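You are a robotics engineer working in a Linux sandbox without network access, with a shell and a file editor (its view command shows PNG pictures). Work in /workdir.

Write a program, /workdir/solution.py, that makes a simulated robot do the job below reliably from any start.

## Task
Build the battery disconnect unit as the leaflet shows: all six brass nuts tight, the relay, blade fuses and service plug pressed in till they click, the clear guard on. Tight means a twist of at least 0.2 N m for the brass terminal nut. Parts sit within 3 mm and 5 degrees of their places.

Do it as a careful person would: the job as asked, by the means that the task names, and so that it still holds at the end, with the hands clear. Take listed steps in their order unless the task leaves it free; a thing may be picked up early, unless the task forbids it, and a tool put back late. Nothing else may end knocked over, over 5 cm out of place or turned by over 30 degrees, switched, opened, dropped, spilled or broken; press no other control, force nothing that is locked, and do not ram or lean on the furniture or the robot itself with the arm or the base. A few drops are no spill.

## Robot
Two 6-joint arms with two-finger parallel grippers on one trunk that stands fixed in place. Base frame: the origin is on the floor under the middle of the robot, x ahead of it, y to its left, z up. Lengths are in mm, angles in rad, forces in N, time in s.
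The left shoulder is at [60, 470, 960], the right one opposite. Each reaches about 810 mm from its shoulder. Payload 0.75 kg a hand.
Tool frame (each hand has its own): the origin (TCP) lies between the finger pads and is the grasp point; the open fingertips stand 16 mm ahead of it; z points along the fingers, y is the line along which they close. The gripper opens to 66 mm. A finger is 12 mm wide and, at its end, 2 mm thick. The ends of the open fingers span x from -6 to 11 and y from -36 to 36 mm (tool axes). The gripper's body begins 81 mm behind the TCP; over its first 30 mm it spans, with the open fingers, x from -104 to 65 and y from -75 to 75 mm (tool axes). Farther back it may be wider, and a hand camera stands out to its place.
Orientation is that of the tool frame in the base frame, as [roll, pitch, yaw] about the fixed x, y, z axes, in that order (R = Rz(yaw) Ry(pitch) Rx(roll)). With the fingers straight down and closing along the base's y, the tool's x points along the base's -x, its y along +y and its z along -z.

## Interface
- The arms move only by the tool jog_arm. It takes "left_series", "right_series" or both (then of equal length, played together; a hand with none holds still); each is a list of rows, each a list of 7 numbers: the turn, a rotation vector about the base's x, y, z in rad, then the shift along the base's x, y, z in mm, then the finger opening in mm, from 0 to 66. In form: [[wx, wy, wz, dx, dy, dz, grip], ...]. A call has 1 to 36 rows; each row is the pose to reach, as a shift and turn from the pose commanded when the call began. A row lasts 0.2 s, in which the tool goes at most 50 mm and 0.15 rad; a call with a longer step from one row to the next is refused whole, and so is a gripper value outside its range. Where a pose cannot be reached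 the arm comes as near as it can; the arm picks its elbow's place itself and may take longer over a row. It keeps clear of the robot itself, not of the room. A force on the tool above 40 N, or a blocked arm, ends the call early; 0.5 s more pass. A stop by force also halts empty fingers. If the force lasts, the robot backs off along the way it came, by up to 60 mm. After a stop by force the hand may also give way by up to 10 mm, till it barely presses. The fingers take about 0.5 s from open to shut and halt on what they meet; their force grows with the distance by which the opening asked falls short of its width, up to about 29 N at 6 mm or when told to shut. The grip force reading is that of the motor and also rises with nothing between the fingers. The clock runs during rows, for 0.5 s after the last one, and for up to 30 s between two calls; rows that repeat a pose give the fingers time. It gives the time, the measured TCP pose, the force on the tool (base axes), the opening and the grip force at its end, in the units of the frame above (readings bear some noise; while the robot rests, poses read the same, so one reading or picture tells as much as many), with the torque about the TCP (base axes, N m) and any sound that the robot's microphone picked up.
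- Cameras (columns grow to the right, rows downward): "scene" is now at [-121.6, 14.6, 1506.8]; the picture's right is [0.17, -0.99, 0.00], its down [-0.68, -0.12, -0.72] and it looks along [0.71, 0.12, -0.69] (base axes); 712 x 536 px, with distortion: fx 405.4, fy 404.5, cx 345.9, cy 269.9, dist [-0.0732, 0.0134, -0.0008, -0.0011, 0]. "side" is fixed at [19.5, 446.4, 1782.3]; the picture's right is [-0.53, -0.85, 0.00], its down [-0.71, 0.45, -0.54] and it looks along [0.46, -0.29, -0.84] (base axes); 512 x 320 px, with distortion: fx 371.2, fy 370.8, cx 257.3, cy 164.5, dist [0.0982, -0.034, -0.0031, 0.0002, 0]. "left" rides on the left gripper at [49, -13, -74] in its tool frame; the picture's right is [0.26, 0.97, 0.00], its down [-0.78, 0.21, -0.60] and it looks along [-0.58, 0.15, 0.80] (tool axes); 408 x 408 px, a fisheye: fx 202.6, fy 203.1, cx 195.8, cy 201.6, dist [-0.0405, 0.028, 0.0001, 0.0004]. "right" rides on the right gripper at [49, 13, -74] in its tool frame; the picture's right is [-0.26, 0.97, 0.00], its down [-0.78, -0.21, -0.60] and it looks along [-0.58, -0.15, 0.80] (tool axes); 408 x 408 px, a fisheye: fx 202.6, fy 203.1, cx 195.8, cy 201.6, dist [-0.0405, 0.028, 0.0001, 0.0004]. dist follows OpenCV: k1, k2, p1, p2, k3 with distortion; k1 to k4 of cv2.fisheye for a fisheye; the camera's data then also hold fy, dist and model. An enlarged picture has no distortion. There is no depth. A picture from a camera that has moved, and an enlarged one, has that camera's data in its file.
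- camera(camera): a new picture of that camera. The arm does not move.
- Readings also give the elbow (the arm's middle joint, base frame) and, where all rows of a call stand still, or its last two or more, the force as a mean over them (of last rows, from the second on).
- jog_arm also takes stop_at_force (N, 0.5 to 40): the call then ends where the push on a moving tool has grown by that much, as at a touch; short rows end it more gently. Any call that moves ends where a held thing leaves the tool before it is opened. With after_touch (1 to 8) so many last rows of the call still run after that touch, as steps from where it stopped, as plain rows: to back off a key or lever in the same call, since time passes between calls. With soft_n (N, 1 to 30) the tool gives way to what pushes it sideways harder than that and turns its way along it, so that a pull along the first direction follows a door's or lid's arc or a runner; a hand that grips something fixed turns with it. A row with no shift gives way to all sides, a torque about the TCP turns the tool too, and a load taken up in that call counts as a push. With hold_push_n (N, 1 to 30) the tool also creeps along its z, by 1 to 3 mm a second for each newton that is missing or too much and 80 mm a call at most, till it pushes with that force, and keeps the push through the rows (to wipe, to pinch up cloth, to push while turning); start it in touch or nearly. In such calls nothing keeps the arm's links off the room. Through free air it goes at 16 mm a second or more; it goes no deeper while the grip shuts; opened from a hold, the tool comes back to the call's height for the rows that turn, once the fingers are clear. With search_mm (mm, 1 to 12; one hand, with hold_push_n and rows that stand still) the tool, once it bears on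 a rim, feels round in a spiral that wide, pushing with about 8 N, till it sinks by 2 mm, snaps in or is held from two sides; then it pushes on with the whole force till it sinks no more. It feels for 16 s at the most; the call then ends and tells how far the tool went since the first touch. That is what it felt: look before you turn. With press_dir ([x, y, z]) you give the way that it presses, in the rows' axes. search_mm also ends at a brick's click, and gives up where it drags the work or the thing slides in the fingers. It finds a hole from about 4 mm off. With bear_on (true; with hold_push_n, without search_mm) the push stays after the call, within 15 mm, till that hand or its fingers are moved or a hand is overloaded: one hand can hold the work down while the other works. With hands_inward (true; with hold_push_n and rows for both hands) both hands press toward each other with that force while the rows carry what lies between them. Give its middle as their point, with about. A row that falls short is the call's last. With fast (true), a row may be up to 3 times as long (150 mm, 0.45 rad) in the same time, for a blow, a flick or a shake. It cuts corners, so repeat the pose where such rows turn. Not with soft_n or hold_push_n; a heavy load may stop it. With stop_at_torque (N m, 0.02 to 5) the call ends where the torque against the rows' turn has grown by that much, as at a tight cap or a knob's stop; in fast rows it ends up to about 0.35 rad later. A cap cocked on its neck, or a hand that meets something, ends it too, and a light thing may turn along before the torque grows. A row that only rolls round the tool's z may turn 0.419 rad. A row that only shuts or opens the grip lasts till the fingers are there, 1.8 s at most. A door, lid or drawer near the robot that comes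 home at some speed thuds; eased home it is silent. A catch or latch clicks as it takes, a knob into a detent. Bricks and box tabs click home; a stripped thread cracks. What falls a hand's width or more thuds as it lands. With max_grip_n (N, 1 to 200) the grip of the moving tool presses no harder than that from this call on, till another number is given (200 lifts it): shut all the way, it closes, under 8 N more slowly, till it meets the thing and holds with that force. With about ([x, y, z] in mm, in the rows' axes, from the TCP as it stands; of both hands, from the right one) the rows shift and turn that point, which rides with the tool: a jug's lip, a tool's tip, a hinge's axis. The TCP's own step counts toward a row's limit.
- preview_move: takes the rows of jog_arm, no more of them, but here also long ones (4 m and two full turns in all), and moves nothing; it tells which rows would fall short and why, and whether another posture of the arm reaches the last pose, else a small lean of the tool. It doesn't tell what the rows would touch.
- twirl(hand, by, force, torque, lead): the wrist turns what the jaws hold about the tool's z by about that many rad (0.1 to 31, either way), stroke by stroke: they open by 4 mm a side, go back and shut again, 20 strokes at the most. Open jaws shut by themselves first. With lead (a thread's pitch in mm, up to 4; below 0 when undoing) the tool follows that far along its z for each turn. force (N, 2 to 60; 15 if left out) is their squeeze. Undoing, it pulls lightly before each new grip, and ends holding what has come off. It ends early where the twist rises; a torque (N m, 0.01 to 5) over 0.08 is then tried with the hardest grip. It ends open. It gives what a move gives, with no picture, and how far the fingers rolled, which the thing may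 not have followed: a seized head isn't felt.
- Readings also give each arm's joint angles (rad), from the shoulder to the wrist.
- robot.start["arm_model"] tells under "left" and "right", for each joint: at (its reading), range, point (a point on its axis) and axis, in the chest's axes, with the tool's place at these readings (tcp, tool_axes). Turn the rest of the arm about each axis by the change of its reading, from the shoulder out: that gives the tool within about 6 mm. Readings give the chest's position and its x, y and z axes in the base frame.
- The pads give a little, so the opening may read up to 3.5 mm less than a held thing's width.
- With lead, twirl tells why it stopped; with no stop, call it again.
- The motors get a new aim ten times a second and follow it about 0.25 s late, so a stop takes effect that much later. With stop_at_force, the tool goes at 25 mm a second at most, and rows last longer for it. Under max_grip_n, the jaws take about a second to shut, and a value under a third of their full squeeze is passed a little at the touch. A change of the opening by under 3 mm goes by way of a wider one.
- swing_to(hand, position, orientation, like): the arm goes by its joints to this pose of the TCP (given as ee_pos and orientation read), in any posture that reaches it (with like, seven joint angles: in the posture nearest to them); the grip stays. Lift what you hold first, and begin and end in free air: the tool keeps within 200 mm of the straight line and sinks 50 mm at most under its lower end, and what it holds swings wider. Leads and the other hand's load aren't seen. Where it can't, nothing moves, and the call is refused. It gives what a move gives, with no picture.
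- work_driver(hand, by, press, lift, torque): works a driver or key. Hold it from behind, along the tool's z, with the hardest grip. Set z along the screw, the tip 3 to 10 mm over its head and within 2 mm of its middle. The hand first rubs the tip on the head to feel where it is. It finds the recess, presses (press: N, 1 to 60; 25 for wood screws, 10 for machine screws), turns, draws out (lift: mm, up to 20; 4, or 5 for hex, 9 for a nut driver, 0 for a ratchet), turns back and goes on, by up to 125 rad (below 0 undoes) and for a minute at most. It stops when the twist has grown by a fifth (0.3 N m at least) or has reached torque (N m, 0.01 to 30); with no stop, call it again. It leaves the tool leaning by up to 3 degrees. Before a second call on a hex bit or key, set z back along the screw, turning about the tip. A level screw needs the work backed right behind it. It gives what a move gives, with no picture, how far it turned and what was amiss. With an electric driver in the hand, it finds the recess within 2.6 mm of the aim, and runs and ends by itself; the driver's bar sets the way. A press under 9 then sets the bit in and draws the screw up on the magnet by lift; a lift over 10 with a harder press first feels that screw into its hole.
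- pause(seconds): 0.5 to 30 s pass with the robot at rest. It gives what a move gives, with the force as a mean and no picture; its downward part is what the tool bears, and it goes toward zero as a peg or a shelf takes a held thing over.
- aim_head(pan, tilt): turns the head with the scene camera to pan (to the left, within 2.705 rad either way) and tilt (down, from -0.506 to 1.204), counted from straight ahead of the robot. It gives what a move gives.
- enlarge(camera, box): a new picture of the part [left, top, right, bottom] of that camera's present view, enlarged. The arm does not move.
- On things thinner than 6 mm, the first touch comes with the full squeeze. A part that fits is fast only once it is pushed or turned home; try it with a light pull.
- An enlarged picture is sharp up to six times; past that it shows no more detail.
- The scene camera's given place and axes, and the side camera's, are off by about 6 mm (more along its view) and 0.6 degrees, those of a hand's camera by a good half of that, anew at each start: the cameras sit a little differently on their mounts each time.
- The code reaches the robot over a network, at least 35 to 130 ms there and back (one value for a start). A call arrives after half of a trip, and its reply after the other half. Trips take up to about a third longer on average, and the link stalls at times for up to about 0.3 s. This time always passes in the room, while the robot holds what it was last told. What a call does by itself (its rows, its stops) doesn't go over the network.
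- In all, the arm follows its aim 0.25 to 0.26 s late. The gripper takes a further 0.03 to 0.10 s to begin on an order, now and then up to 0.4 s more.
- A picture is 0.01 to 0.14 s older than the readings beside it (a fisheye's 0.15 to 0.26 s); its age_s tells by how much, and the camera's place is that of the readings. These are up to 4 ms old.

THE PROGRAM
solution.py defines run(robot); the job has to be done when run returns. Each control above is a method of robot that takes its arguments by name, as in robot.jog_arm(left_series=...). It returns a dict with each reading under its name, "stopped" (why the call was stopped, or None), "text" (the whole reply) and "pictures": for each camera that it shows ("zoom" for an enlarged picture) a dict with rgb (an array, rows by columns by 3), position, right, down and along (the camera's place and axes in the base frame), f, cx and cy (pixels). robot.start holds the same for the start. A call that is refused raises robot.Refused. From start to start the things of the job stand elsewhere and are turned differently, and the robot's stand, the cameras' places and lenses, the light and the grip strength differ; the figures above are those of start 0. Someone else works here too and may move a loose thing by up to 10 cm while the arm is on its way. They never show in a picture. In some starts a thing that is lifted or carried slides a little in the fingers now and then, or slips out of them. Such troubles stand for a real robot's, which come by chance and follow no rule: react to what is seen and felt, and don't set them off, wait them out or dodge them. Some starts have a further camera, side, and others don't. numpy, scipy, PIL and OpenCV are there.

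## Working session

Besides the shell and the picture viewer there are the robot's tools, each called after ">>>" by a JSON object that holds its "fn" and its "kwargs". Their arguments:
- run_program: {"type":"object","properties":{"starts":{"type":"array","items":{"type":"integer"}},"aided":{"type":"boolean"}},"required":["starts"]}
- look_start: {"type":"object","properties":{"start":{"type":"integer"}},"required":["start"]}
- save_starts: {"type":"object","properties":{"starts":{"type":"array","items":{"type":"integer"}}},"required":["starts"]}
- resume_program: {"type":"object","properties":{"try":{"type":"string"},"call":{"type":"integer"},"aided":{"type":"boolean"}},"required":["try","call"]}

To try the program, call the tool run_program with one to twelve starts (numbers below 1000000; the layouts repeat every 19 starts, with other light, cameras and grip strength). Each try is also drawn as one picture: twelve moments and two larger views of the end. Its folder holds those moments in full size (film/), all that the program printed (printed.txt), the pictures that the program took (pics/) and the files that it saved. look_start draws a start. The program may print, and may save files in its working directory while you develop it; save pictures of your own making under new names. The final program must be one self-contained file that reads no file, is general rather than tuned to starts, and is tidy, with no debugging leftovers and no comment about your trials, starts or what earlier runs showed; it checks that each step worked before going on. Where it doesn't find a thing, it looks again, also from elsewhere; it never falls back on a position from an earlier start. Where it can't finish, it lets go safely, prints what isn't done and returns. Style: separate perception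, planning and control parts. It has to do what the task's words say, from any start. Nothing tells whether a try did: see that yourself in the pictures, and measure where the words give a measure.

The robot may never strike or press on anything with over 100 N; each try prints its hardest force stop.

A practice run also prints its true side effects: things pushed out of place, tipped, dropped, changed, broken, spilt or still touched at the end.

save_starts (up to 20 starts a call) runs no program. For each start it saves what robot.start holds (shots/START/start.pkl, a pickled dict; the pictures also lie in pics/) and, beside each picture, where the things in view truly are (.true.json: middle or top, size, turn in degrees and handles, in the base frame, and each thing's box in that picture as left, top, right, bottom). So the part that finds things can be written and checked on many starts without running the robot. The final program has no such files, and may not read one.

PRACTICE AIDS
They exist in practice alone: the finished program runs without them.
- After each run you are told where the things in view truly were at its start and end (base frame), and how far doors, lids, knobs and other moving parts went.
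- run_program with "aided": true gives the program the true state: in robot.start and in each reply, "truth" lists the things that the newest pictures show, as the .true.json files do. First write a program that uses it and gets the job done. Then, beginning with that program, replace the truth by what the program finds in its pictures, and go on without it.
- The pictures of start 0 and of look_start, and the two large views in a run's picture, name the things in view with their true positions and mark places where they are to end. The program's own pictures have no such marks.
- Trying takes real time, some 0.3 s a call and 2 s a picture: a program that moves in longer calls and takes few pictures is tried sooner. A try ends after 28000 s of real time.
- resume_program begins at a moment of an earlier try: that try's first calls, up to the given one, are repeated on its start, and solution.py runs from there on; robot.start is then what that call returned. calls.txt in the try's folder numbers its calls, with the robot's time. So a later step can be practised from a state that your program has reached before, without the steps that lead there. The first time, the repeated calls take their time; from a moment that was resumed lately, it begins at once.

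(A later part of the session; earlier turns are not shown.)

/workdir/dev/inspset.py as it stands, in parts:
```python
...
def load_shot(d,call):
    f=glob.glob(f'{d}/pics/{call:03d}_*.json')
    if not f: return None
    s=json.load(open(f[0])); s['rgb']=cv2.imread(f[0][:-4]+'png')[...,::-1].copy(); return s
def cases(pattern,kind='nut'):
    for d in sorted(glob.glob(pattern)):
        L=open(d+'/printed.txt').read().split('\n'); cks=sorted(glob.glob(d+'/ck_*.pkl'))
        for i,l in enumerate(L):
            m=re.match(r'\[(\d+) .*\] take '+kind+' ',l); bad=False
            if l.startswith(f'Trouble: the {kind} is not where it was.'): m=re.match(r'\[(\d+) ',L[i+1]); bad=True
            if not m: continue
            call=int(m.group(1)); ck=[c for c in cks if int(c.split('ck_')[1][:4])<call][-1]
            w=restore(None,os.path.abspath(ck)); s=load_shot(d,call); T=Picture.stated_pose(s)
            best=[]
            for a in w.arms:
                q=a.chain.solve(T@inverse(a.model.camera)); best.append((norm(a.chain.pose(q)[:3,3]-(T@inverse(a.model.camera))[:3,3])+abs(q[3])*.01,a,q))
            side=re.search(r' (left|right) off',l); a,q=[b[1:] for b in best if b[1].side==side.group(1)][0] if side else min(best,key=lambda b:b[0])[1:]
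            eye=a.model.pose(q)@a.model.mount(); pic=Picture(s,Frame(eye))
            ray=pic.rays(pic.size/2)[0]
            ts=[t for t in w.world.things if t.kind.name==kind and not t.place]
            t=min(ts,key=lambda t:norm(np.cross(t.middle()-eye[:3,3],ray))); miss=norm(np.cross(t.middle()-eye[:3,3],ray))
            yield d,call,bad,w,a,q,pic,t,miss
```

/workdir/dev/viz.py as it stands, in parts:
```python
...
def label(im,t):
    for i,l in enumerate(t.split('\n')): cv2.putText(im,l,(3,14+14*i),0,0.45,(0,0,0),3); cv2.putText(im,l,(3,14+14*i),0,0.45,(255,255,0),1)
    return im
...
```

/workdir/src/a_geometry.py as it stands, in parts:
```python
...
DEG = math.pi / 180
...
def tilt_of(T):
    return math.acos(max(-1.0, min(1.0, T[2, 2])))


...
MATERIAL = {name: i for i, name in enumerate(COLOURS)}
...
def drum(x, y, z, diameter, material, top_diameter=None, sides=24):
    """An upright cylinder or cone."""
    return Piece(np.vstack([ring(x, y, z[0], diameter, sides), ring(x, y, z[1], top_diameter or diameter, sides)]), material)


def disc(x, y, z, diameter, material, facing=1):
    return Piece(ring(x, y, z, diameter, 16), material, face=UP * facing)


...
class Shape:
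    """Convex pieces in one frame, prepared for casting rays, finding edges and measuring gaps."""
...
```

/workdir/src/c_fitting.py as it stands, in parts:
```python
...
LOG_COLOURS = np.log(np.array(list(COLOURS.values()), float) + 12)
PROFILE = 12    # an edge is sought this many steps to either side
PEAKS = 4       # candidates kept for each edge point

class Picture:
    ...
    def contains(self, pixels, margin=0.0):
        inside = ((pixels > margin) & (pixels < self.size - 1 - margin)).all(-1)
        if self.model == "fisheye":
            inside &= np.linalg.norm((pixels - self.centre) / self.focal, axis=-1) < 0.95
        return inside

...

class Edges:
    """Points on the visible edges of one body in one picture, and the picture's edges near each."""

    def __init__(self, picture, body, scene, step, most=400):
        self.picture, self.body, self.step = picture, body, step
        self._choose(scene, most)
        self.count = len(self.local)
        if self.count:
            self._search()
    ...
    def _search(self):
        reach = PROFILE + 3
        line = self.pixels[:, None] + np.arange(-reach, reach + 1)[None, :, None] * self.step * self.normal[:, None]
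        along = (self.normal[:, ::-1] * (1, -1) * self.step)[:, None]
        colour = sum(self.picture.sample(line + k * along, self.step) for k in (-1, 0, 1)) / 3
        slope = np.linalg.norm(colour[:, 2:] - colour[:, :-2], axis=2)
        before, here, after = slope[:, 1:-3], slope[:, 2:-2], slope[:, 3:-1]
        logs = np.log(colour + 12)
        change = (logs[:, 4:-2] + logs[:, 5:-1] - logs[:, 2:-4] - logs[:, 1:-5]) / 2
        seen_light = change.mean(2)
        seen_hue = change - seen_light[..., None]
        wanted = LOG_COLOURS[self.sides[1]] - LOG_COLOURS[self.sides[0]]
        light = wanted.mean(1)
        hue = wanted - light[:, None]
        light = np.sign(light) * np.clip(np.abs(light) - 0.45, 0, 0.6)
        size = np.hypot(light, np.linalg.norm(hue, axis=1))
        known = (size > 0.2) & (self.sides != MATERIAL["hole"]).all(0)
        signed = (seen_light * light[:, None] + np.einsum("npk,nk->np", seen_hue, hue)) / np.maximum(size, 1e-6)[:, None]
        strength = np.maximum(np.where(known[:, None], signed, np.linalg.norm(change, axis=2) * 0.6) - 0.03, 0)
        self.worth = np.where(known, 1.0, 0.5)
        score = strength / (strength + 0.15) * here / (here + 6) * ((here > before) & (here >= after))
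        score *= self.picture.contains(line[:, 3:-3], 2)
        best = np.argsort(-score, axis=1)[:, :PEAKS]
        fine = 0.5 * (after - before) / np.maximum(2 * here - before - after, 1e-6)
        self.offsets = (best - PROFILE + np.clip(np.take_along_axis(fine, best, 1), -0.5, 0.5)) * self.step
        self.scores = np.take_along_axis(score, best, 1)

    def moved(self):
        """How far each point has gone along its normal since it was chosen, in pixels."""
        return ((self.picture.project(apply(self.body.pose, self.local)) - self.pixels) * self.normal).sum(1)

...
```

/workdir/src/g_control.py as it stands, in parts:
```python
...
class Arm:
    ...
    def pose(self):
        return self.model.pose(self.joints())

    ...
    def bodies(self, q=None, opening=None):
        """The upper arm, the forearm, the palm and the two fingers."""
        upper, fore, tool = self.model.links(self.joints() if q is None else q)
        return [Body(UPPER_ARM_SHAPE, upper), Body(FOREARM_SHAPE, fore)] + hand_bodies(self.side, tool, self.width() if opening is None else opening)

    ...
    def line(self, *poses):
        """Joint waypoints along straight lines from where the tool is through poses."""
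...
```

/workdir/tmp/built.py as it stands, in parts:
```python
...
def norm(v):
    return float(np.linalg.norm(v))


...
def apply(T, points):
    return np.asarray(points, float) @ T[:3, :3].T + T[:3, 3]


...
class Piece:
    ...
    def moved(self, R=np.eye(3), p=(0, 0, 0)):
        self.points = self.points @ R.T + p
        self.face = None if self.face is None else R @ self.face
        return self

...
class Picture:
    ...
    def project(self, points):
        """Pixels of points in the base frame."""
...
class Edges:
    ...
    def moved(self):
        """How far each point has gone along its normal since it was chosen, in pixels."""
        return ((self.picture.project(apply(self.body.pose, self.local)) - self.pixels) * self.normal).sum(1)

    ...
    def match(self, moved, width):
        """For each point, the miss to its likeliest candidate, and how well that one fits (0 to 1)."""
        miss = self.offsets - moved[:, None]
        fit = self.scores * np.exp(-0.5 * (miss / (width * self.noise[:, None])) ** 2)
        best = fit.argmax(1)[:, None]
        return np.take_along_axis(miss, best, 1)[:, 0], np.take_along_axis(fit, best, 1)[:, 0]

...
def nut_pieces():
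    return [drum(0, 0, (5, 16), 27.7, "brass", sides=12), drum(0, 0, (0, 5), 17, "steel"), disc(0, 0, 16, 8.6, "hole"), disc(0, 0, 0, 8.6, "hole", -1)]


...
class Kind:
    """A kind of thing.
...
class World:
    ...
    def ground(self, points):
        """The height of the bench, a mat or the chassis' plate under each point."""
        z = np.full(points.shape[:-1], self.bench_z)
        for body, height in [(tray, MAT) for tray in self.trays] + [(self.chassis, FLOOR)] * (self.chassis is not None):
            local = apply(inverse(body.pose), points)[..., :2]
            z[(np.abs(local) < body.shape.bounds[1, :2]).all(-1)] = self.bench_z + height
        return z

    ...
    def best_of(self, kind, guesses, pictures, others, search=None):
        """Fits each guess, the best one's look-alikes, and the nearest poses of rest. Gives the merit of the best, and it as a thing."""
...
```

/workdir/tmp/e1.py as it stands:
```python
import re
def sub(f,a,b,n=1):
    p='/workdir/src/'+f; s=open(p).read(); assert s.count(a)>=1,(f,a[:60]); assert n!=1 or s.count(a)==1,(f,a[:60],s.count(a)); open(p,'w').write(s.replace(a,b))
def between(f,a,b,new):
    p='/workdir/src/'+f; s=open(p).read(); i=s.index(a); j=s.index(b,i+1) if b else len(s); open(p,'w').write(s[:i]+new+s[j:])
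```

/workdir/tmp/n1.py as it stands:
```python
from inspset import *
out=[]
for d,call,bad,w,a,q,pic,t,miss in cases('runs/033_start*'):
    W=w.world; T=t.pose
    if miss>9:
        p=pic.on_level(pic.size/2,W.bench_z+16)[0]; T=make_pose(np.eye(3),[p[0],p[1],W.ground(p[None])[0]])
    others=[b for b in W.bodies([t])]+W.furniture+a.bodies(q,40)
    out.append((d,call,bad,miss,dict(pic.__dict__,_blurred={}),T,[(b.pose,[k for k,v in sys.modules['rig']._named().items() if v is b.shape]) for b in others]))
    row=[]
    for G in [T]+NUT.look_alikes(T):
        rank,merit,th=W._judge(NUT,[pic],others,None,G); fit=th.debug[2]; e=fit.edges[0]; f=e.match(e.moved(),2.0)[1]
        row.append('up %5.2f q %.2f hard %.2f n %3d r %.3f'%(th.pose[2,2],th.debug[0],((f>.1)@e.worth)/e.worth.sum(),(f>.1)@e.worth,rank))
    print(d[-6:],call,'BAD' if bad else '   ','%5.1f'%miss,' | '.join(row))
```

```bash
cd /workdir && python3 - <<'EOF'
s=open('dev/inspset.py').read()
s=s.replace("""    f=glob.glob(f'{d}/pics/{call:03d}_*.json')
    if not f: return None
""","""    calls=[int(l.split()[0]) for l in open(d+'/calls.txt') if l.split()[-1] in('enlarge','camera')]
    fs=sorted((f for f in glob.glob(d+'/pics/*.json') if '/000_' not in f and 'true' not in f),key=lambda f:int(f.split('/')[-1].split('_')[0]))
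    if len(fs)!=len(calls) or call not in calls: print('count',d,len(fs),len(calls),call in calls); return None
    f=[fs[calls.index(call)]]
""")
s=s.replace("s=load_shot(d,call); T=","s=load_shot(d,call)\n            if s is None: continue\n            T=")
open('dev/inspset.py','w').write(s)
EOF
./py tmp/n1.py
```

```text
start0 83 BAD   2.2 up  1.00 q 0.00 hard 0.00 n   0 r 0.000 | up -1.00 q 0.00 hard 0.00 n   0 r 0.000 | up  1.00 q 0.00 hard 0.00 n   0 r 0.000
start0 109      58.7 up  0.97 q 0.43 hard 0.82 n 138 r 0.066 | up -0.99 q 0.27 hard 0.53 n 156 r 0.015 | up  0.97 q 0.47 hard 0.85 n 154 r 0.079
start0 680       2.7 up  0.85 q 0.58 hard 0.99 n 199 r 0.200 | up -0.85 q 0.36 hard 0.63 n 179 r 0.025 | up  0.85 q 0.61 hard 1.00 n 200 r 0.223
start0 683       2.6 up  0.85 q 0.60 hard 0.98 n 196 r 0.215 | up -0.86 q 0.35 hard 0.61 n 175 r 0.024 | up  0.85 q 0.58 hard 0.98 n 188 r 0.199
start0 884       2.8 up  1.00 q 0.18 hard 0.35 n  61 r 0.005 | up -0.99 q 0.14 hard 0.23 n  58 r 0.001 | up  1.00 q 0.16 hard 0.39 n  62 r 0.004
start0 1393       1.8 up  1.00 q 0.57 hard 0.94 n 143 r 0.197 | up -0.99 q 0.27 hard 0.54 n  88 r 0.014 | up  1.00 q 0.53 hard 0.94 n 142 r 0.169
start0 1575       1.9 up  0.98 q 0.57 hard 0.91 n 157 r 0.194 | up -0.98 q 0.32 hard 0.49 n 137 r 0.028 | up  0.99 q 0.40 hard 0.82 n 142 r 0.096
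start0 1689       2.1 up  0.99 q 0.33 hard 0.58 n  96 r 0.059 | up -0.99 q 0.27 hard 0.46 n 110 r 0.015 | up  0.99 q 0.32 hard 0.64 n 105 r 0.052
start0 1692       8.8 up  0.99 q 0.34 hard 0.68 n 123 r 0.068 | up -0.99 q 0.22 hard 0.46 n 114 r 0.006 | up  0.99 q 0.35 hard 0.69 n 117 r 0.073
start0 1799       1.3 up  1.00 q 0.58 hard 0.98 n 195 r 0.199 | up -1.00 q 0.36 hard 0.64 n 152 r 0.043 | up  1.00 q 0.55 hard 0.98 n 196 r 0.182
start1 76       4.0 up  1.00 q 0.58 hard 0.95 n 180 r 0.200 | up -1.00 q 0.36 hard 0.60 n 183 r 0.042 | up  1.00 q 0.52 hard 0.90 n 143 r 0.165
start1 93       1.9 up  0.95 q 0.22 hard 0.48 n  80 r 0.006 | up -0.97 q 0.25 hard 0.44 n 110 r 0.006 | up  0.99 q 0.22 hard 0.56 n  94 r 0.012
start1 112       1.9 up  0.96 q 0.39 hard 0.80 n 129 r 0.056 | up -0.99 q 0.20 hard 0.39 n 112 r 0.004 | up  0.97 q 0.34 hard 0.74 n 134 r 0.037
start1 357       1.7 up  1.00 q 0.49 hard 0.84 n 169 r 0.145 | up -1.00 q 0.30 hard 0.56 n 173 r 0.023 | up  1.00 q 0.40 hard 0.86 n 171 r 0.094
start1 682       3.4 up  1.00 q 0.12 hard 0.29 n  45 r 0.001 | up -1.00 q 0.10 hard 0.24 n  59 r 0.000 | up  1.00 q 0.11 hard 0.24 n  38 r 0.001
start1 888       2.4 up  1.00 q 0.64 hard 1.00 n 171 r 0.245 | up -1.00 q 0.38 hard 0.61 n 140 r 0.048 | up  1.00 q 0.56 hard 0.98 n 173 r 0.188
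start1 1006       3.6 up  1.00 q 0.54 hard 0.91 n 191 r 0.178 | up -1.00 q 0.33 hard 0.56 n 177 r 0.032 | up  1.00 q 0.54 hard 0.93 n 195 r 0.177
start1 1027      18.0 up  0.92 q 0.22 hard 0.46 n  87 r 0.006 | up -0.90 q 0.15 hard 0.33 n  86 r 0.001 | up  0.94 q 0.20 hard 0.42 n  81 r 0.004
start1 1115       3.1 up  1.00 q 0.34 hard 0.65 n 122 r 0.064 | up -1.00 q 0.19 hard 0.36 n  92 r 0.003 | up  1.00 q 0.33 hard 0.65 n 122 r 0.056
start1 1217       4.1 up  1.00 q 0.40 hard 0.64 n 124 r 0.095 | up -0.99 q 0.19 hard 0.34 n  96 r 0.003 | up  1.00 q 0.32 hard 0.70 n 143 r 0.050
start2 83       1.8 up  1.00 q 0.33 hard 0.65 n 112 r 0.056 | up -0.99 q 0.25 hard 0.42 n 105 r 0.011 | up  1.00 q 0.29 hard 0.54 n  92 r 0.035
start2 99       2.1 up  0.96 q 0.18 hard 0.41 n  64 r 0.003 | up -0.97 q 0.20 hard 0.40 n 115 r 0.003 | up  0.99 q 0.33 hard 0.72 n 120 r 0.060
start2 293       3.5 up  0.13 q 0.42 hard 0.81 n 169 r 0.106 | up -0.02 q 0.31 hard 0.53 n 167 r 0.047 | up  0.13 q 0.41 hard 0.79 n 165 r 0.060
start2 374       2.7 up  1.00 q 0.25 hard 0.51 n  87 r 0.020 | up -1.00 q 0.15 hard 0.27 n  68 r 0.001 | up  1.00 q 0.17 hard 0.40 n  69 r 0.004
start2 517       2.0 up  1.00 q 0.64 hard 0.97 n 197 r 0.246 | up -1.00 q 0.37 hard 0.57 n 179 r 0.046 | up  1.00 q 0.49 hard 0.96 n 186 r 0.144
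start2 596 BAD   1.9 up  0.99 q 0.01 hard 0.01 n   3 r 0.000 | up -1.00 q 0.00 hard 0.00 n   0 r 0.000 | up  0.99 q 0.00 hard 0.00 n   0 r 0.000
start2 623      79.8 up  1.00 q 0.43 hard 0.87 n 176 r 0.111 | up -1.00 q 0.23 hard 0.51 n 151 r 0.007 | up  1.00 q 0.55 hard 0.95 n 189 r 0.182
start2 700       0.9 up  1.00 q 0.37 hard 0.88 n 178 r 0.081 | up -0.99 q 0.27 hard 0.56 n 144 r 0.014 | up  0.99 q 0.30 hard 0.75 n 124 r 0.038
start2 779       3.7 up  1.00 q 0.63 hard 0.98 n 154 r 0.237 | up -1.00 q 0.35 hard 0.62 n 141 r 0.041 | up  1.00 q 0.52 hard 0.98 n 162 r 0.162
start3 76       1.0 up  1.00 q 0.59 hard 0.98 n 200 r 0.212 | up -1.00 q 0.36 hard 0.64 n 184 r 0.042 | up  1.00 q 0.54 hard 0.98 n 201 r 0.174
start3 100      77.9 up  1.00 q 0.56 hard 0.87 n 139 r 0.190 | up -1.00 q 0.45 hard 0.83 n 215 r 0.068 | up  1.00 q 0.43 hard 0.83 n 123 r 0.110
start3 103      83.9 up  0.99 q 0.47 hard 0.86 n 146 r 0.131 | up -1.00 q 0.49 hard 0.97 n 317 r 0.080 | up  0.99 q 0.42 hard 0.90 n 152 r 0.104
start3 344       3.0 up  1.00 q 0.63 hard 0.99 n 205 r 0.241 | up -1.00 q 0.37 hard 0.59 n 183 r 0.045 | up  1.00 q 0.47 hard 0.98 n 197 r 0.134
start3 418 BAD   4.0 up  1.00 q 0.19 hard 0.39 n  74 r 0.006 | up -0.99 q 0.11 hard 0.23 n  72 r 0.000 | up  0.99 q 0.10 hard 0.19 n  30 r 0.000
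start3 436 BAD   4.0 up  1.00 q 0.20 hard 0.38 n  72 r 0.007 | up -1.00 q 0.08 hard 0.19 n  58 r 0.000 | up  1.00 q 0.11 hard 0.24 n  36 r 0.001
start3 454 BAD   3.8 up  0.99 q 0.09 hard 0.24 n  37 r 0.000 | up -0.99 q 0.13 hard 0.25 n  79 r 0.001 | up  1.00 q 0.12 hard 0.23 n  36 r 0.001
start3 472 BAD   3.9 up  0.99 q 0.11 hard 0.26 n  40 r 0.001 | up -0.99 q 0.09 hard 0.17 n  53 r 0.000 | up  1.00 q 0.11 hard 0.24 n  38 r 0.001
start3 490 BAD   4.2 up  1.00 q 0.22 hard 0.41 n  74 r 0.011 | up -1.00 q 0.08 hard 0.17 n  51 r 0.000 | up  1.00 q 0.13 hard 0.24 n  37 r 0.001
start3 508       1.7 up  1.00 q 0.63 hard 0.98 n 191 r 0.238 | up -1.00 q 0.39 hard 0.64 n 157 r 0.051 | up  1.00 q 0.53 hard 0.97 n 187 r 0.169
start3 642       1.8 up  1.00 q 0.62 hard 0.98 n 143 r 0.233 | up -1.00 q 0.56 hard 0.91 n 241 r 0.103 | up  1.00 q 0.49 hard 0.95 n 142 r 0.143
start4 78       2.1 up  1.00 q 0.50 hard 0.89 n 146 r 0.153 | up -0.98 q 0.39 hard 0.58 n 150 r 0.050 | up  1.00 q 0.46 hard 0.91 n 170 r 0.127
start4 299       3.5 up  1.00 q 0.22 hard 0.50 n  80 r 0.012 | up -0.99 q 0.15 hard 0.32 n  80 r 0.001 | up  0.99 q 0.14 hard 0.38 n  66 r 0.002
start4 330       2.8 up  1.00 q 0.62 hard 0.98 n 198 r 0.229 | up -1.00 q 0.35 hard 0.59 n 181 r 0.042 | up  1.00 q 0.52 hard 0.96 n 197 r 0.160
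start4 409       2.8 up  1.00 q 0.65 hard 0.99 n 180 r 0.250 | up -1.00 q 0.37 hard 0.61 n 152 r 0.045 | up  1.00 q 0.51 hard 0.97 n 183 r 0.157
start4 558       0.9 up  0.98 q 0.51 hard 0.84 n 153 r 0.158 | up -1.00 q 0.32 hard 0.59 n 179 r 0.028 | up  0.99 q 0.41 hard 0.84 n 139 r 0.100
start4 637       3.5 up  0.00 q 0.48 hard 0.95 n 174 r 0.137 | up -0.02 q 0.32 hard 0.65 n 141 r 0.054 | up  0.00 q 0.49 hard 0.96 n 179 r 0.088
start4 654      76.2 up  0.69 q 0.19 hard 0.44 n  80 r 0.004 | up -0.93 q 0.23 hard 0.47 n 111 r 0.005 | up  0.90 q 0.28 hard 0.62 n 104 r 0.017
start4 737       2.9 up  0.96 q 0.16 hard 0.50 n  82 r 0.002 | up -1.00 q 0.24 hard 0.41 n 116 r 0.009 | up  0.99 q 0.29 hard 0.66 n 108 r 0.035
start4 816       3.0 up  0.99 q 0.62 hard 0.98 n 132 r 0.230 | up -0.99 q 0.34 hard 0.56 n 104 r 0.036 | up  0.99 q 0.58 hard 0.97 n 136 r 0.203
start5 77       0.6 up  0.98 q 0.30 hard 0.73 n 132 r 0.038 | up -1.00 q 0.30 hard 0.54 n 168 r 0.023 | up  0.96 q 0.27 hard 0.63 n 120 r 0.015
start5 150       1.8 up  1.00 q 0.42 hard 0.79 n 140 r 0.104 | up -1.00 q 0.27 hard 0.49 n 138 r 0.015 | up  1.00 q 0.35 hard 0.72 n 118 r 0.070
start5 167      92.4 up  0.99 q 0.54 hard 0.88 n 142 r 0.174 | up -1.00 q 0.33 hard 0.53 n 134 r 0.031 | up  1.00 q 0.40 hard 0.76 n 121 r 0.096
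start5 315       1.7 up  0.20 q 0.40 hard 0.76 n 165 r 0.097 | up  0.04 q 0.33 hard 0.55 n 174 r 0.058 | up -0.03 q 0.57 hard 0.93 n 194 r 0.119
start5 463       1.0 up  1.00 q 0.66 hard 0.99 n 199 r 0.262 | up -1.00 q 0.38 hard 0.61 n 159 r 0.047 | up  1.00 q 0.53 hard 0.99 n 204 r 0.168
start5 614       1.6 up  1.00 q 0.69 hard 1.00 n 181 r 0.282 | up -1.00 q 0.40 hard 0.59 n 169 r 0.053 | up  1.00 q 0.49 hard 0.98 n 189 r 0.147
start5 696       1.8 up  1.00 q 0.32 hard 0.71 n 112 r 0.049 | up -0.99 q 0.26 hard 0.46 n 115 r 0.013 | up  0.99 q 0.26 hard 0.61 n 112 r 0.024
start5 791 BAD   0.5 up  1.00 q 0.20 hard 0.36 n  73 r 0.007 | up -0.91 q 0.09 hard 0.18 n  57 r 0.000 | up  1.00 q 0.18 hard 0.36 n  73 r 0.005
start5 809 BAD   1.1 up  1.00 q 0.24 hard 0.40 n  81 r 0.015 | up -0.99 q 0.11 hard 0.23 n  78 r 0.000 | up  1.00 q 0.18 hard 0.38 n  74 r 0.006
start5 827 BAD   0.8 up  1.00 q 0.21 hard 0.38 n  76 r 0.009 | up -0.99 q 0.16 hard 0.31 n  96 r 0.002 | up  1.00 q 0.19 hard 0.40 n  80 r 0.006
start5 845 BAD   1.1 up  1.00 q 0.20 hard 0.36 n  73 r 0.008 | up -0.99 q 0.14 hard 0.29 n  93 r 0.001 | up  1.00 q 0.18 hard 0.36 n  72 r 0.005
start5 863 BAD   1.3 up  1.00 q 0.21 hard 0.37 n  74 r 0.009 | up -0.89 q 0.09 hard 0.19 n  59 r 0.000 | up  1.00 q 0.18 hard 0.37 n  73 r 0.005
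start5 882       2.5 up  0.97 q 0.16 hard 0.41 n  68 r 0.002 | up -1.00 q 0.11 hard 0.26 n  64 r 0.000 | up  0.96 q 0.14 hard 0.35 n  54 r 0.001
start6 76       2.4 up  1.00 q 0.56 hard 0.95 n 191 r 0.190 | up -1.00 q 0.34 hard 0.59 n 183 r 0.037 | up  1.00 q 0.49 hard 0.88 n 183 r 0.143
start6 257       1.2 up  1.00 q 0.62 hard 0.97 n 197 r 0.233 | up -1.00 q 0.37 hard 0.59 n 184 r 0.044 | up  1.00 q 0.53 hard 0.97 n 199 r 0.170
start6 338 BAD   3.5 up  1.00 q 0.27 hard 0.47 n  95 r 0.026 | up -0.99 q 0.15 hard 0.27 n  78 r 0.001 | up  1.00 q 0.23 hard 0.49 n  94 r 0.014
start6 356 BAD   3.1 up  1.00 q 0.26 hard 0.45 n  89 r 0.022 | up -1.00 q 0.13 hard 0.23 n  64 r 0.001 | up  1.00 q 0.21 hard 0.44 n  90 r 0.010
start6 374 BAD   2.8 up  1.00 q 0.26 hard 0.43 n  88 r 0.023 | up -1.00 q 0.12 hard 0.22 n  60 r 0.001 | up  1.00 q 0.25 hard 0.43 n  88 r 0.019
start6 392 BAD   2.9 up  1.00 q 0.29 hard 0.50 n 101 r 0.036 | up -0.99 q 0.14 hard 0.27 n  74 r 0.001 | up  1.00 q 0.23 hard 0.44 n  92 r 0.013
start6 410 BAD   3.1 up  1.00 q 0.29 hard 0.49 n 101 r 0.033 | up -1.00 q 0.14 hard 0.27 n  77 r 0.001 | up  1.00 q 0.26 hard 0.48 n 100 r 0.024
start6 429       1.6 up  0.99 q 0.21 hard 0.45 n  71 r 0.010 | up -0.96 q 0.10 hard 0.25 n  73 r 0.000 | up  0.99 q 0.20 hard 0.43 n  74 r 0.008
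start6 575       2.9 up  1.00 q 0.47 hard 0.81 n 159 r 0.135 | up -1.00 q 0.31 hard 0.56 n 170 r 0.026 | up  1.00 q 0.36 hard 0.81 n 153 r 0.078
start6 653       2.7 up  0.97 q 0.30 hard 0.75 n 139 r 0.025 | up -0.97 q 0.20 hard 0.42 n 126 r 0.002 | up  0.94 q 0.34 hard 0.73 n 143 r 0.038
start6 753       2.8 up  0.97 q 0.34 hard 0.59 n  92 r 0.066 | up -0.98 q 0.19 hard 0.38 n  96 r 0.003 | up  0.99 q 0.24 hard 0.53 n  77 r 0.016
start6 756       9.1 up  0.98 q 0.61 hard 1.00 n 206 r 0.223 | up -0.91 q 0.26 hard 0.49 n 167 r 0.012 | up  0.91 q 0.36 hard 0.81 n 160 r 0.078
start7 78 BAD   2.8 up  0.99 q 0.07 hard 0.11 n  22 r 0.000 | up -0.86 q 0.01 hard 0.02 n   6 r 0.000 | up  0.99 q 0.04 hard 0.09 n  19 r 0.000
start7 96      29.8 up  0.98 q 0.25 hard 0.56 n 100 r 0.020 | up -0.99 q 0.18 hard 0.37 n 111 r 0.003 | up  0.96 q 0.30 hard 0.66 n 110 r 0.024
start7 329       4.0 up  0.01 q 0.54 hard 0.89 n 175 r 0.178 | up  0.06 q 0.32 hard 0.53 n 166 r 0.051 | up  0.10 q 0.34 hard 0.70 n 131 r 0.041
start7 413       1.9 up  1.00 q 0.24 hard 0.50 n  86 r 0.017 | up -0.99 q 0.19 hard 0.36 n  90 r 0.003 | up  1.00 q 0.23 hard 0.53 n  85 r 0.014
start7 489       2.9 up  1.00 q 0.64 hard 0.97 n 196 r 0.244 | up -1.00 q 0.38 hard 0.61 n 168 r 0.047 | up  1.00 q 0.52 hard 0.98 n 198 r 0.161
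start7 616       2.0 up  1.00 q 0.31 hard 0.62 n 131 r 0.043 | up -1.00 q 0.20 hard 0.40 n 126 r 0.004 | up  1.00 q 0.31 hard 0.64 n 132 r 0.043
start7 693       1.6 up  0.95 q 0.17 hard 0.42 n  68 r 0.003 | up -0.98 q 0.26 hard 0.44 n 119 r 0.012 | up  0.97 q 0.28 hard 0.63 n 116 r 0.018
start7 785       3.0 up  1.00 q 0.24 hard 0.47 n  83 r 0.016 | up -1.00 q 0.14 hard 0.29 n  74 r 0.001 | up  1.00 q 0.16 hard 0.32 n  57 r 0.003
start8 74       1.3 up  1.00 q 0.61 hard 0.99 n 196 r 0.223 | up -1.00 q 0.34 hard 0.61 n 165 r 0.035 | up  1.00 q 0.58 hard 1.00 n 204 r 0.202
start8 93       1.7 up  0.96 q 0.40 hard 0.86 n 136 r 0.057 | up -0.96 q 0.24 hard 0.42 n 111 r 0.006 | up  0.96 q 0.33 hard 0.73 n 124 r 0.034
start8 555       1.7 up  0.66 q 0.50 hard 0.99 n 188 r 0.092 | up -0.67 q 0.31 hard 0.64 n 167 r 0.014 | up  0.66 q 0.59 hard 1.00 n 183 r 0.123
start8 558       1.6 up  0.65 q 0.49 hard 0.96 n 178 r 0.086 | up -0.66 q 0.32 hard 0.65 n 170 r 0.016 | up  0.66 q 0.57 hard 1.00 n 192 r 0.115
start8 760       2.2 up  1.00 q 0.43 hard 0.67 n 135 r 0.109 | up -1.00 q 0.25 hard 0.38 n 121 r 0.010 | up  1.00 q 0.32 hard 0.65 n 128 r 0.050
start9 84       2.1 up  1.00 q 0.23 hard 0.50 n  90 r 0.013 | up -0.99 q 0.18 hard 0.35 n  93 r 0.003 | up  1.00 q 0.25 hard 0.53 n  96 r 0.019
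start9 100 BAD   2.6 up  0.96 q 0.18 hard 0.46 n  90 r 0.003 | up -0.96 q 0.11 hard 0.27 n  87 r 0.000 | up  0.97 q 0.17 hard 0.39 n  68 r 0.003
start9 126       4.2 up  0.97 q 0.40 hard 0.68 n 132 r 0.097 | up -0.99 q 0.28 hard 0.54 n 151 r 0.017 | up  0.98 q 0.38 hard 0.72 n 133 r 0.086
start9 144       2.3 up  0.93 q 0.30 hard 0.59 n 100 r 0.024 | up -1.00 q 0.28 hard 0.50 n 156 r 0.017 | up  1.00 q 0.48 hard 0.83 n 166 r 0.138
start9 411       2.0 up  1.00 q 0.65 hard 1.00 n 200 r 0.254 | up -1.00 q 0.38 hard 0.60 n 188 r 0.048 | up  1.00 q 0.50 hard 0.99 n 200 r 0.148
start9 508       0.3 up  1.00 q 0.28 hard 0.51 n 104 r 0.032 | up -0.99 q 0.05 hard 0.09 n  28 r 0.000 | up  1.00 q 0.25 hard 0.51 n 103 r 0.018
start9 785       2.8 up  1.00 q 0.62 hard 0.99 n 186 r 0.231 | up -1.00 q 0.39 hard 0.66 n 152 r 0.051 | up  1.00 q 0.57 hard 0.99 n 178 r 0.196
start9 966       2.2 up  1.00 q 0.56 hard 0.91 n 190 r 0.188 | up -1.00 q 0.34 hard 0.56 n 175 r 0.037 | up  1.00 q 0.45 hard 0.89 n 179 r 0.124
start9 1081       1.8 up  0.99 q 0.41 hard 0.83 n 143 r 0.099 | up -1.00 q 0.27 hard 0.49 n 136 r 0.015 | up  1.00 q 0.32 hard 0.81 n 129 r 0.051
start9 1183       2.9 up  1.00 q 0.48 hard 0.89 n 180 r 0.141 | up -1.00 q 0.33 hard 0.58 n 174 r 0.031 | up  1.00 q 0.38 hard 0.84 n 169 r 0.085Traceback (most recent call last):
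  File "/workdir/tmp/n1.py", line 11, in <module>
    rank,merit,th=W._judge(NUT,[pic],others,None,G); fit=th.debug[2]; e=fit.edges[0]; f=e.match(e.moved(),2.0)[1]
                                                                        ~~~~~~~~~^^^
IndexError: list index out of range
```

```bash
cd /workdir && grep -n "def overlay" -A22 dev/viz.py | cut -c1-200; cat > tmp/n2.py <<'EOF'
from inspset import *
want={('3',418),('5',791),('6',338),('1',682),('0',884),('9',100),('4',737),('7',693),('5',882),('2',374)}
ims=[]
for d,call,bad,w,a,q,pic,t,miss in cases('runs/033_start*'):
    if (d[-1],call) not in want: continue
    W=w.world; T=t.pose
    others=[b for b in W.bodies([t])]+W.furniture+a.bodies(q,40)
    merit,th=W.best_of(NUT,[T],[pic],others); fit=th.debug[2]; e=fit.edges[0]; m,f=e.match(e.moved(),2.0)
    k=280/pic.size[0]; im=cv2.resize(pic.rgb,None,fx=k,fy=k,interpolation=cv2.INTER_AREA)
    for p,ff in zip(pic.project(apply(th.pose,e.local))*k,f): cv2.circle(im,tuple(p.astype(int)),1,(0,255,0) if ff>.3 else (0,160,255) if ff>.1 else (255,0,255),-1)
    ims.append(np.vstack([label(cv2.resize(pic.rgb,None,fx=k,fy=k,interpolation=cv2.INTER_AREA),f'{d[-1]} {call} {th.debug[0]:.2f} step {e.step}'),im]))
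cv2.imwrite('tmp/a.png',np.vstack([np.hstack(ims[:5]),np.hstack(ims[5:10])])[...,::-1])
EOF
./py tmp/n2.py
```

```text
3:def overlay(pic,bodies,scene,size=450,box_=None,gamma=0.75,pad=1.15,most=1500):
4-    E=[Edges(pic,b,scene,1,most) for b in bodies]; E=[e for e in E if e.count]
5-    if box_ is None:
6-        if E:
7-            px=np.vstack([e.pixels for e in E]); c=(px.min(0)+px.max(0))/2; h=(px.max(0)-px.min(0)).max()/2*pad+4
8-        else: c=pic.project(bodies[0].middle()); h=80
9-    elif box_=='all': c=pic.size/2; h=pic.size.max()/2
10-    else: c=np.array(box_[:2],float); h=box_[2]
11-    s=size/(2*h); o=c-h
12-    im=cv2.warpAffine(np.minimum(pic.rgb,255).astype(np.uint8),np.array([[s,0,-o[0]*s],[0,s,-o[1]*s]]),(size,size),flags=cv2.INTER_CUBIC)
13-    im=(255*(im/255.)**gamma).astype(np.uint8)
14-    for e in E:
15-        miss,fit=e.match(e.moved(),2.0)
16-        for p,f in zip((e.pixels-o)*s,fit):
17-            cv2.circle(im,(int(p[0]*16),int(p[1]*16)),12,(0,255,0) if f>0.25 else (255,0,255),-1,cv2.LINE_AA,4)
18-    return im
19-def label(im,t):
20-    for i,l in enumerate(t.split('\n')): cv2.putText(im,l,(3,14+14*i),0,0.45,(0,0,0),3); cv2.putText(im,l,(3,14+14*i),0,0.45,(255,255,0),1)
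21-    return im
22-def sheet(ims,cols,out='/workdir/tmp/a.png'):
23-    ims=list(ims)
24-    while len(ims)%cols: ims.append(np.zeros_like(ims[0]))
25-    cv2.imwrite(out,np.vstack([np.hstack(ims[i:i+cols]) for i in range(0,len(ims),cols)])[...,::-1])
```

View /workdir/tmp/a.png

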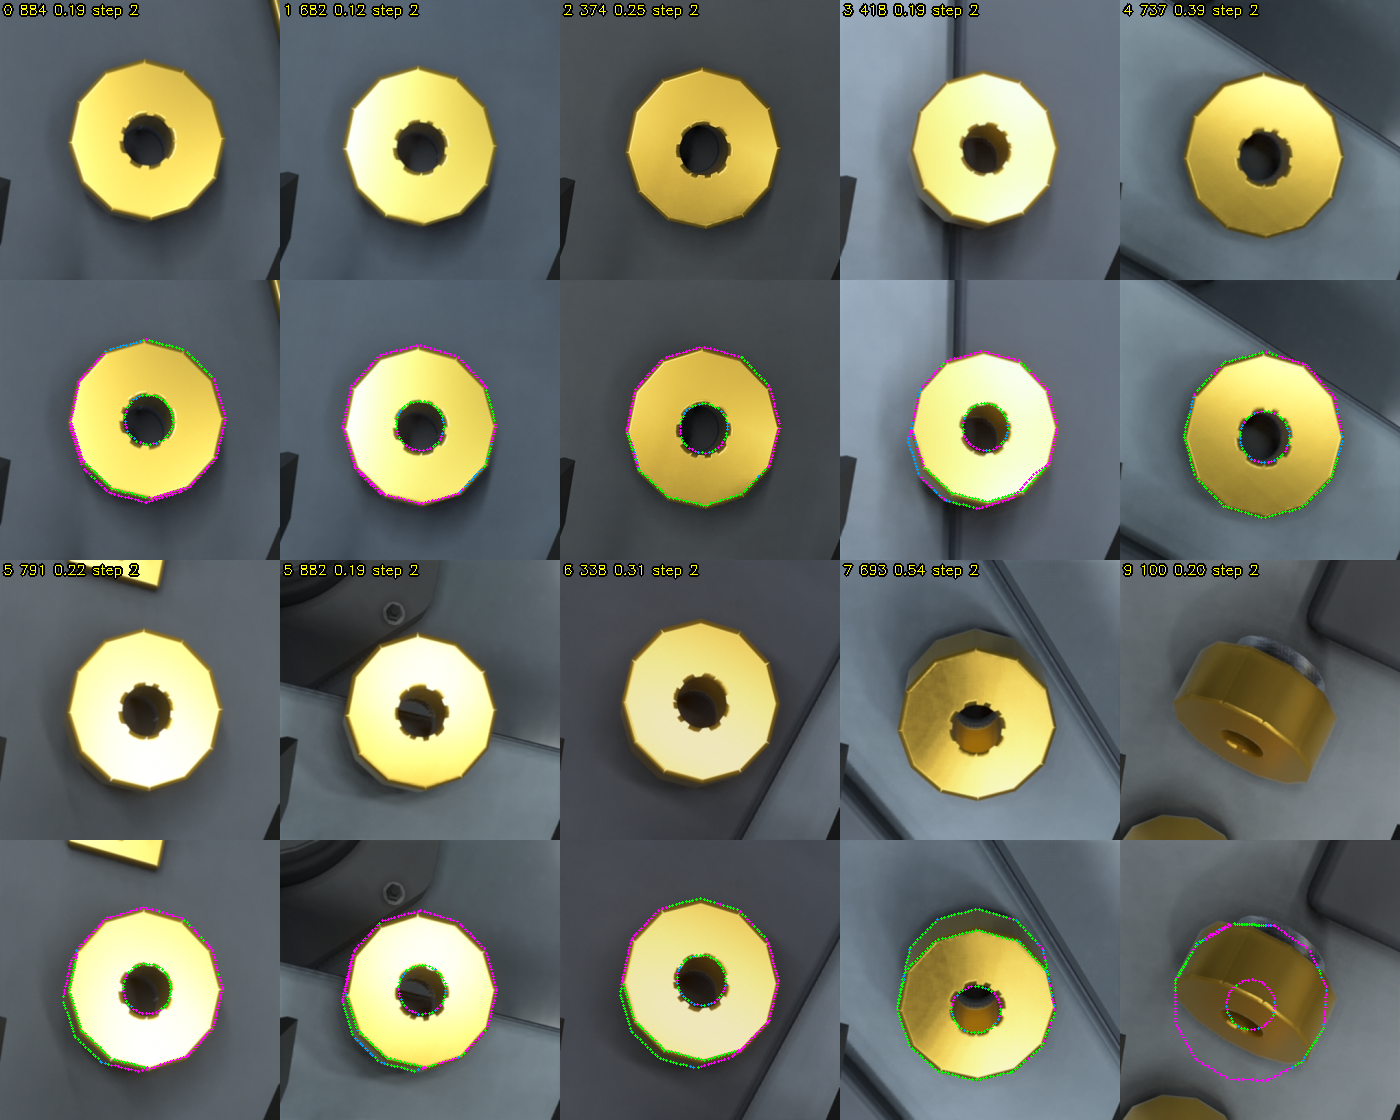

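```bash
cd /workdir && grep -n "^def drum" -A8 src/a_geometry.py | cut -c1-200; cat > tmp/n3.py <<'EOF'
from inspset import *
rest=[drum(0,0,(0,5),17,"steel"),disc(0,0,16,8.6,"hole"),disc(0,0,0,8.6,"hole",-1)]
rest9=[drum(0,0,(0,5),17,"steel"),disc(0,0,16,9.2,"hole"),disc(0,0,0,9.2,"hole",-1)]
V={'cur':NUT.shape,'chamfer':Shape([drum(0,0,(5,15.4),27.7,"brass",sides=12),drum(0,0,(15.4,16),27.7,"brass",26.5,sides=12)]+rest),
 'cone':Shape([drum(0,0,(5,16),27.7,"brass",26.6,sides=12)]+rest),'cone27':Shape([drum(0,0,(5,16),27.7,"brass",27.0,sides=12)]+rest),'cone9':Shape([drum(0,0,(5,16),27.7,"brass",26.8,sides=12)]+rest9),'d27':Shape([drum(0,0,(5,16),27.1,"brass",sides=12)]+rest)}
res={k:[] for k in V}; names=[]
for d,call,bad,w,a,q,pic,t,miss in cases('runs/033_start*'):
    if miss>9 or (d[-1],call) in (('0',83),('2',596),('7',78),('9',100)) or d[-1]=='9' and call>1200: continue
    W=w.world; T=t.pose; names.append((d[-1],call))
    others=[b for b in W.bodies([t])]+W.furniture+a.bodies(q,40)
    for k,s in V.items():
        K=Kind('nut',nut_pieces(),turns=NUT.turns[1:]); K.shape=s
        merit,th=W.best_of(K,[T],[pic],others); res[k].append((th.debug[0],tilt_of(th.pose)/DEG,th.pose[2,3]-W.ground(th.pose[None,:3,3])[0]))
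for k,r in res.items():
    r=np.array(r); up=np.array(res['cur'])[:,1]<20
    print('%-8s'%k,'q pct',np.percentile(r[:,0],[0,5,15,50,90]),'tilt',np.percentile(r[up,1],[50,80,95]),'z',np.percentile(r[up,2],[5,25,50,75,95]),[names[i] for i in np.argsort(r[:,0])[:3]])
EOF
./py tmp/n3.py
```

```text
185:def drum(x, y, z, diameter, material, top_diameter=None, sides=24):
186-    """An upright cylinder or cone."""
187-    return Piece(np.vstack([ring(x, y, z[0], diameter, sides), ring(x, y, z[1], top_diameter or diameter, sides)]), material)
188-
189-
190-def disc(x, y, z, diameter, material, facing=1):
191-    return Piece(ring(x, y, z, diameter, 16), material, face=UP * facing)
192-
193-
cur      q pct [0.12 0.19 0.23 0.48 0.63] tilt [1.62 2.32 3.45] z [-1.6  -0.38 -0.06  0.48  1.29] [('1', 682), ('3', 472), ('5', 882)]
chamfer  q pct [0.24 0.29 0.49 0.59 0.66] tilt [ 5.44 11.18 18.3 ] z [-0.62  0.34  3.23  7.07 10.19] [('5', 827), ('5', 809), ('1', 1006)]
cone     q pct [0.18 0.23 0.25 0.48 0.55] tilt [1.57 2.56 5.09] z [0.07 1.09 1.94 2.54 4.4 ] [('1', 682), ('5', 791), ('3', 436)]
cone27   q pct [0.16 0.21 0.24 0.48 0.6 ] tilt [1.16 2.24 4.09] z [-0.14  0.56  1.33  1.75  3.01] [('1', 682), ('3', 436), ('4', 299)]
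cone9    q pct [0.19 0.23 0.26 0.48 0.56] tilt [1.27 2.08 4.79] z [-0.11  0.75  1.46  2.01  2.74] [('1', 682), ('3', 490), ('4', 299)]
d27      q pct [0.15 0.2  0.24 0.5  0.62] tilt [1.46 2.57 6.16] z [0.08 0.62 1.55 2.07 3.48] [('1', 682), ('3', 472), ('5', 882)]
```

```bash
cd /workdir && cp -r src old/src_036pre && cat > tmp/ed.py <<'EOF'
from e1 import *
between('c_fitting.py',"        slope = np.linalg.norm(colour[:, 2:]","    def moved(self):",'''        logs = np.log(colour + 12)
        wanted = LOG_COLOURS[self.sides[1]] - LOG_COLOURS[self.sides[0]]
        light = wanted.mean(1, keepdims=True)
        hue, light = wanted - light, np.sign(light) * np.clip(np.abs(light) - 0.45, 0, 0.6)
        size = np.maximum(np.hypot(light, np.linalg.norm(hue, axis=1, keepdims=True)), 1e-6)
        known = (size > 0.2) & (self.sides != MATERIAL["hole"]).all(0)[:, None]
        self.worth = np.where(known[:, 0], 1.0, 0.5)
        levels = np.einsum("npk,nk->np", logs, (hue + light / 3) / size)
        change = lambda values: (values[:, 4:-2] + values[:, 5:-1] - values[:, 2:-4] - values[:, 1:-5]) / 2
        strength = np.maximum(np.where(known, change(levels), np.linalg.norm(change(logs), axis=2) * 0.6) - 0.03, 0)
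        slope = np.linalg.norm(colour[:, 2:] - colour[:, :-2], axis=2)
        merit = strength / (strength + 0.15) * slope[:, 2:-2] / (slope[:, 2:-2] + 6) * self.picture.contains(line[:, 3:-3], 2)
        # Beside a glaring face, an edge may show only in the change of colour that it should have.
        (score, fine), (tinted, tinted_fine) = peaks(slope, merit), peaks(levels[:, 2:] - levels[:, :-2], merit * known)
        hidden = 0.5 * tinted > cv2.dilate(score, np.ones((1, 3), np.uint8))
        score, fine = np.where(hidden, TINTED * tinted, score), np.where(hidden, tinted_fine, fine)
        best = np.argsort(-score, axis=1)[:, :PEAKS]
        self.offsets = (best - PROFILE + np.take_along_axis(fine, best, 1)) * self.step
        self.scores = np.take_along_axis(score, best, 1)

''')
sub('c_fitting.py','class Edges:','''def peaks(slope, merit):
    """The merit where the slope along a row has a peak, and how far beside the cell that peak lies."""
    before, here, after = slope[:, 1:-3], slope[:, 2:-2], slope[:, 3:-1]
    return merit * ((here > before) & (here >= after)), np.clip(0.5 * (after - before) / np.maximum(2 * here - before - after, 1e-6), -0.5, 0.5)


class Edges:''')
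sub('c_fitting.py','PEAKS = 4 ','TINTED = 0.9\nPEAKS = 4 ')
EOF
cd tmp && python3 ed.py && cd .. && sed -i "s/^V={.*/V={'cur':NUT.shape,/; s/^ 'cone':.*/ 'd274':Shape([drum(0,0,(5,16),27.4,'brass',sides=12)]+rest9),'h9':Shape([drum(0,0,(5,16),27.7,'brass',sides=12)]+rest9)}/" tmp/n3.py && ./py tmp/n3.py; cat tmp/det.sh
```

```text
cur      q pct [0.47 0.5  0.54 0.6  0.64] tilt [1.36 3.25 7.54] z [-0.86 -0.02  0.35  0.99  1.8 ] [('5', 845), ('5', 863), ('6', 338)]
d274     q pct [0.47 0.51 0.55 0.6  0.64] tilt [1.48 5.44 7.78] z [-0.14  1.05  1.4   1.92  3.33] [('4', 637), ('3', 490), ('2', 293)]
h9       q pct [0.49 0.53 0.55 0.61 0.65] tilt [1.55 6.78 8.02] z [-0.84  0.02  0.3   0.93  1.57] [('4', 637), ('6', 338), ('2', 293)]
#!/bin/bash
cd /workdir; a=(); b=(); i=0; for s in "$@"; do if (( i++ % 2 )); then a+=($s); else b+=($s); fi; done
./py tmp/t35.py ${a[@]} > tmp/d1.txt 2>&1 & ./py tmp/t35.py ${b[@]} > tmp/d2.txt 2>&1; wait; cat tmp/d1.txt tmp/d2.txt | sort -n
```

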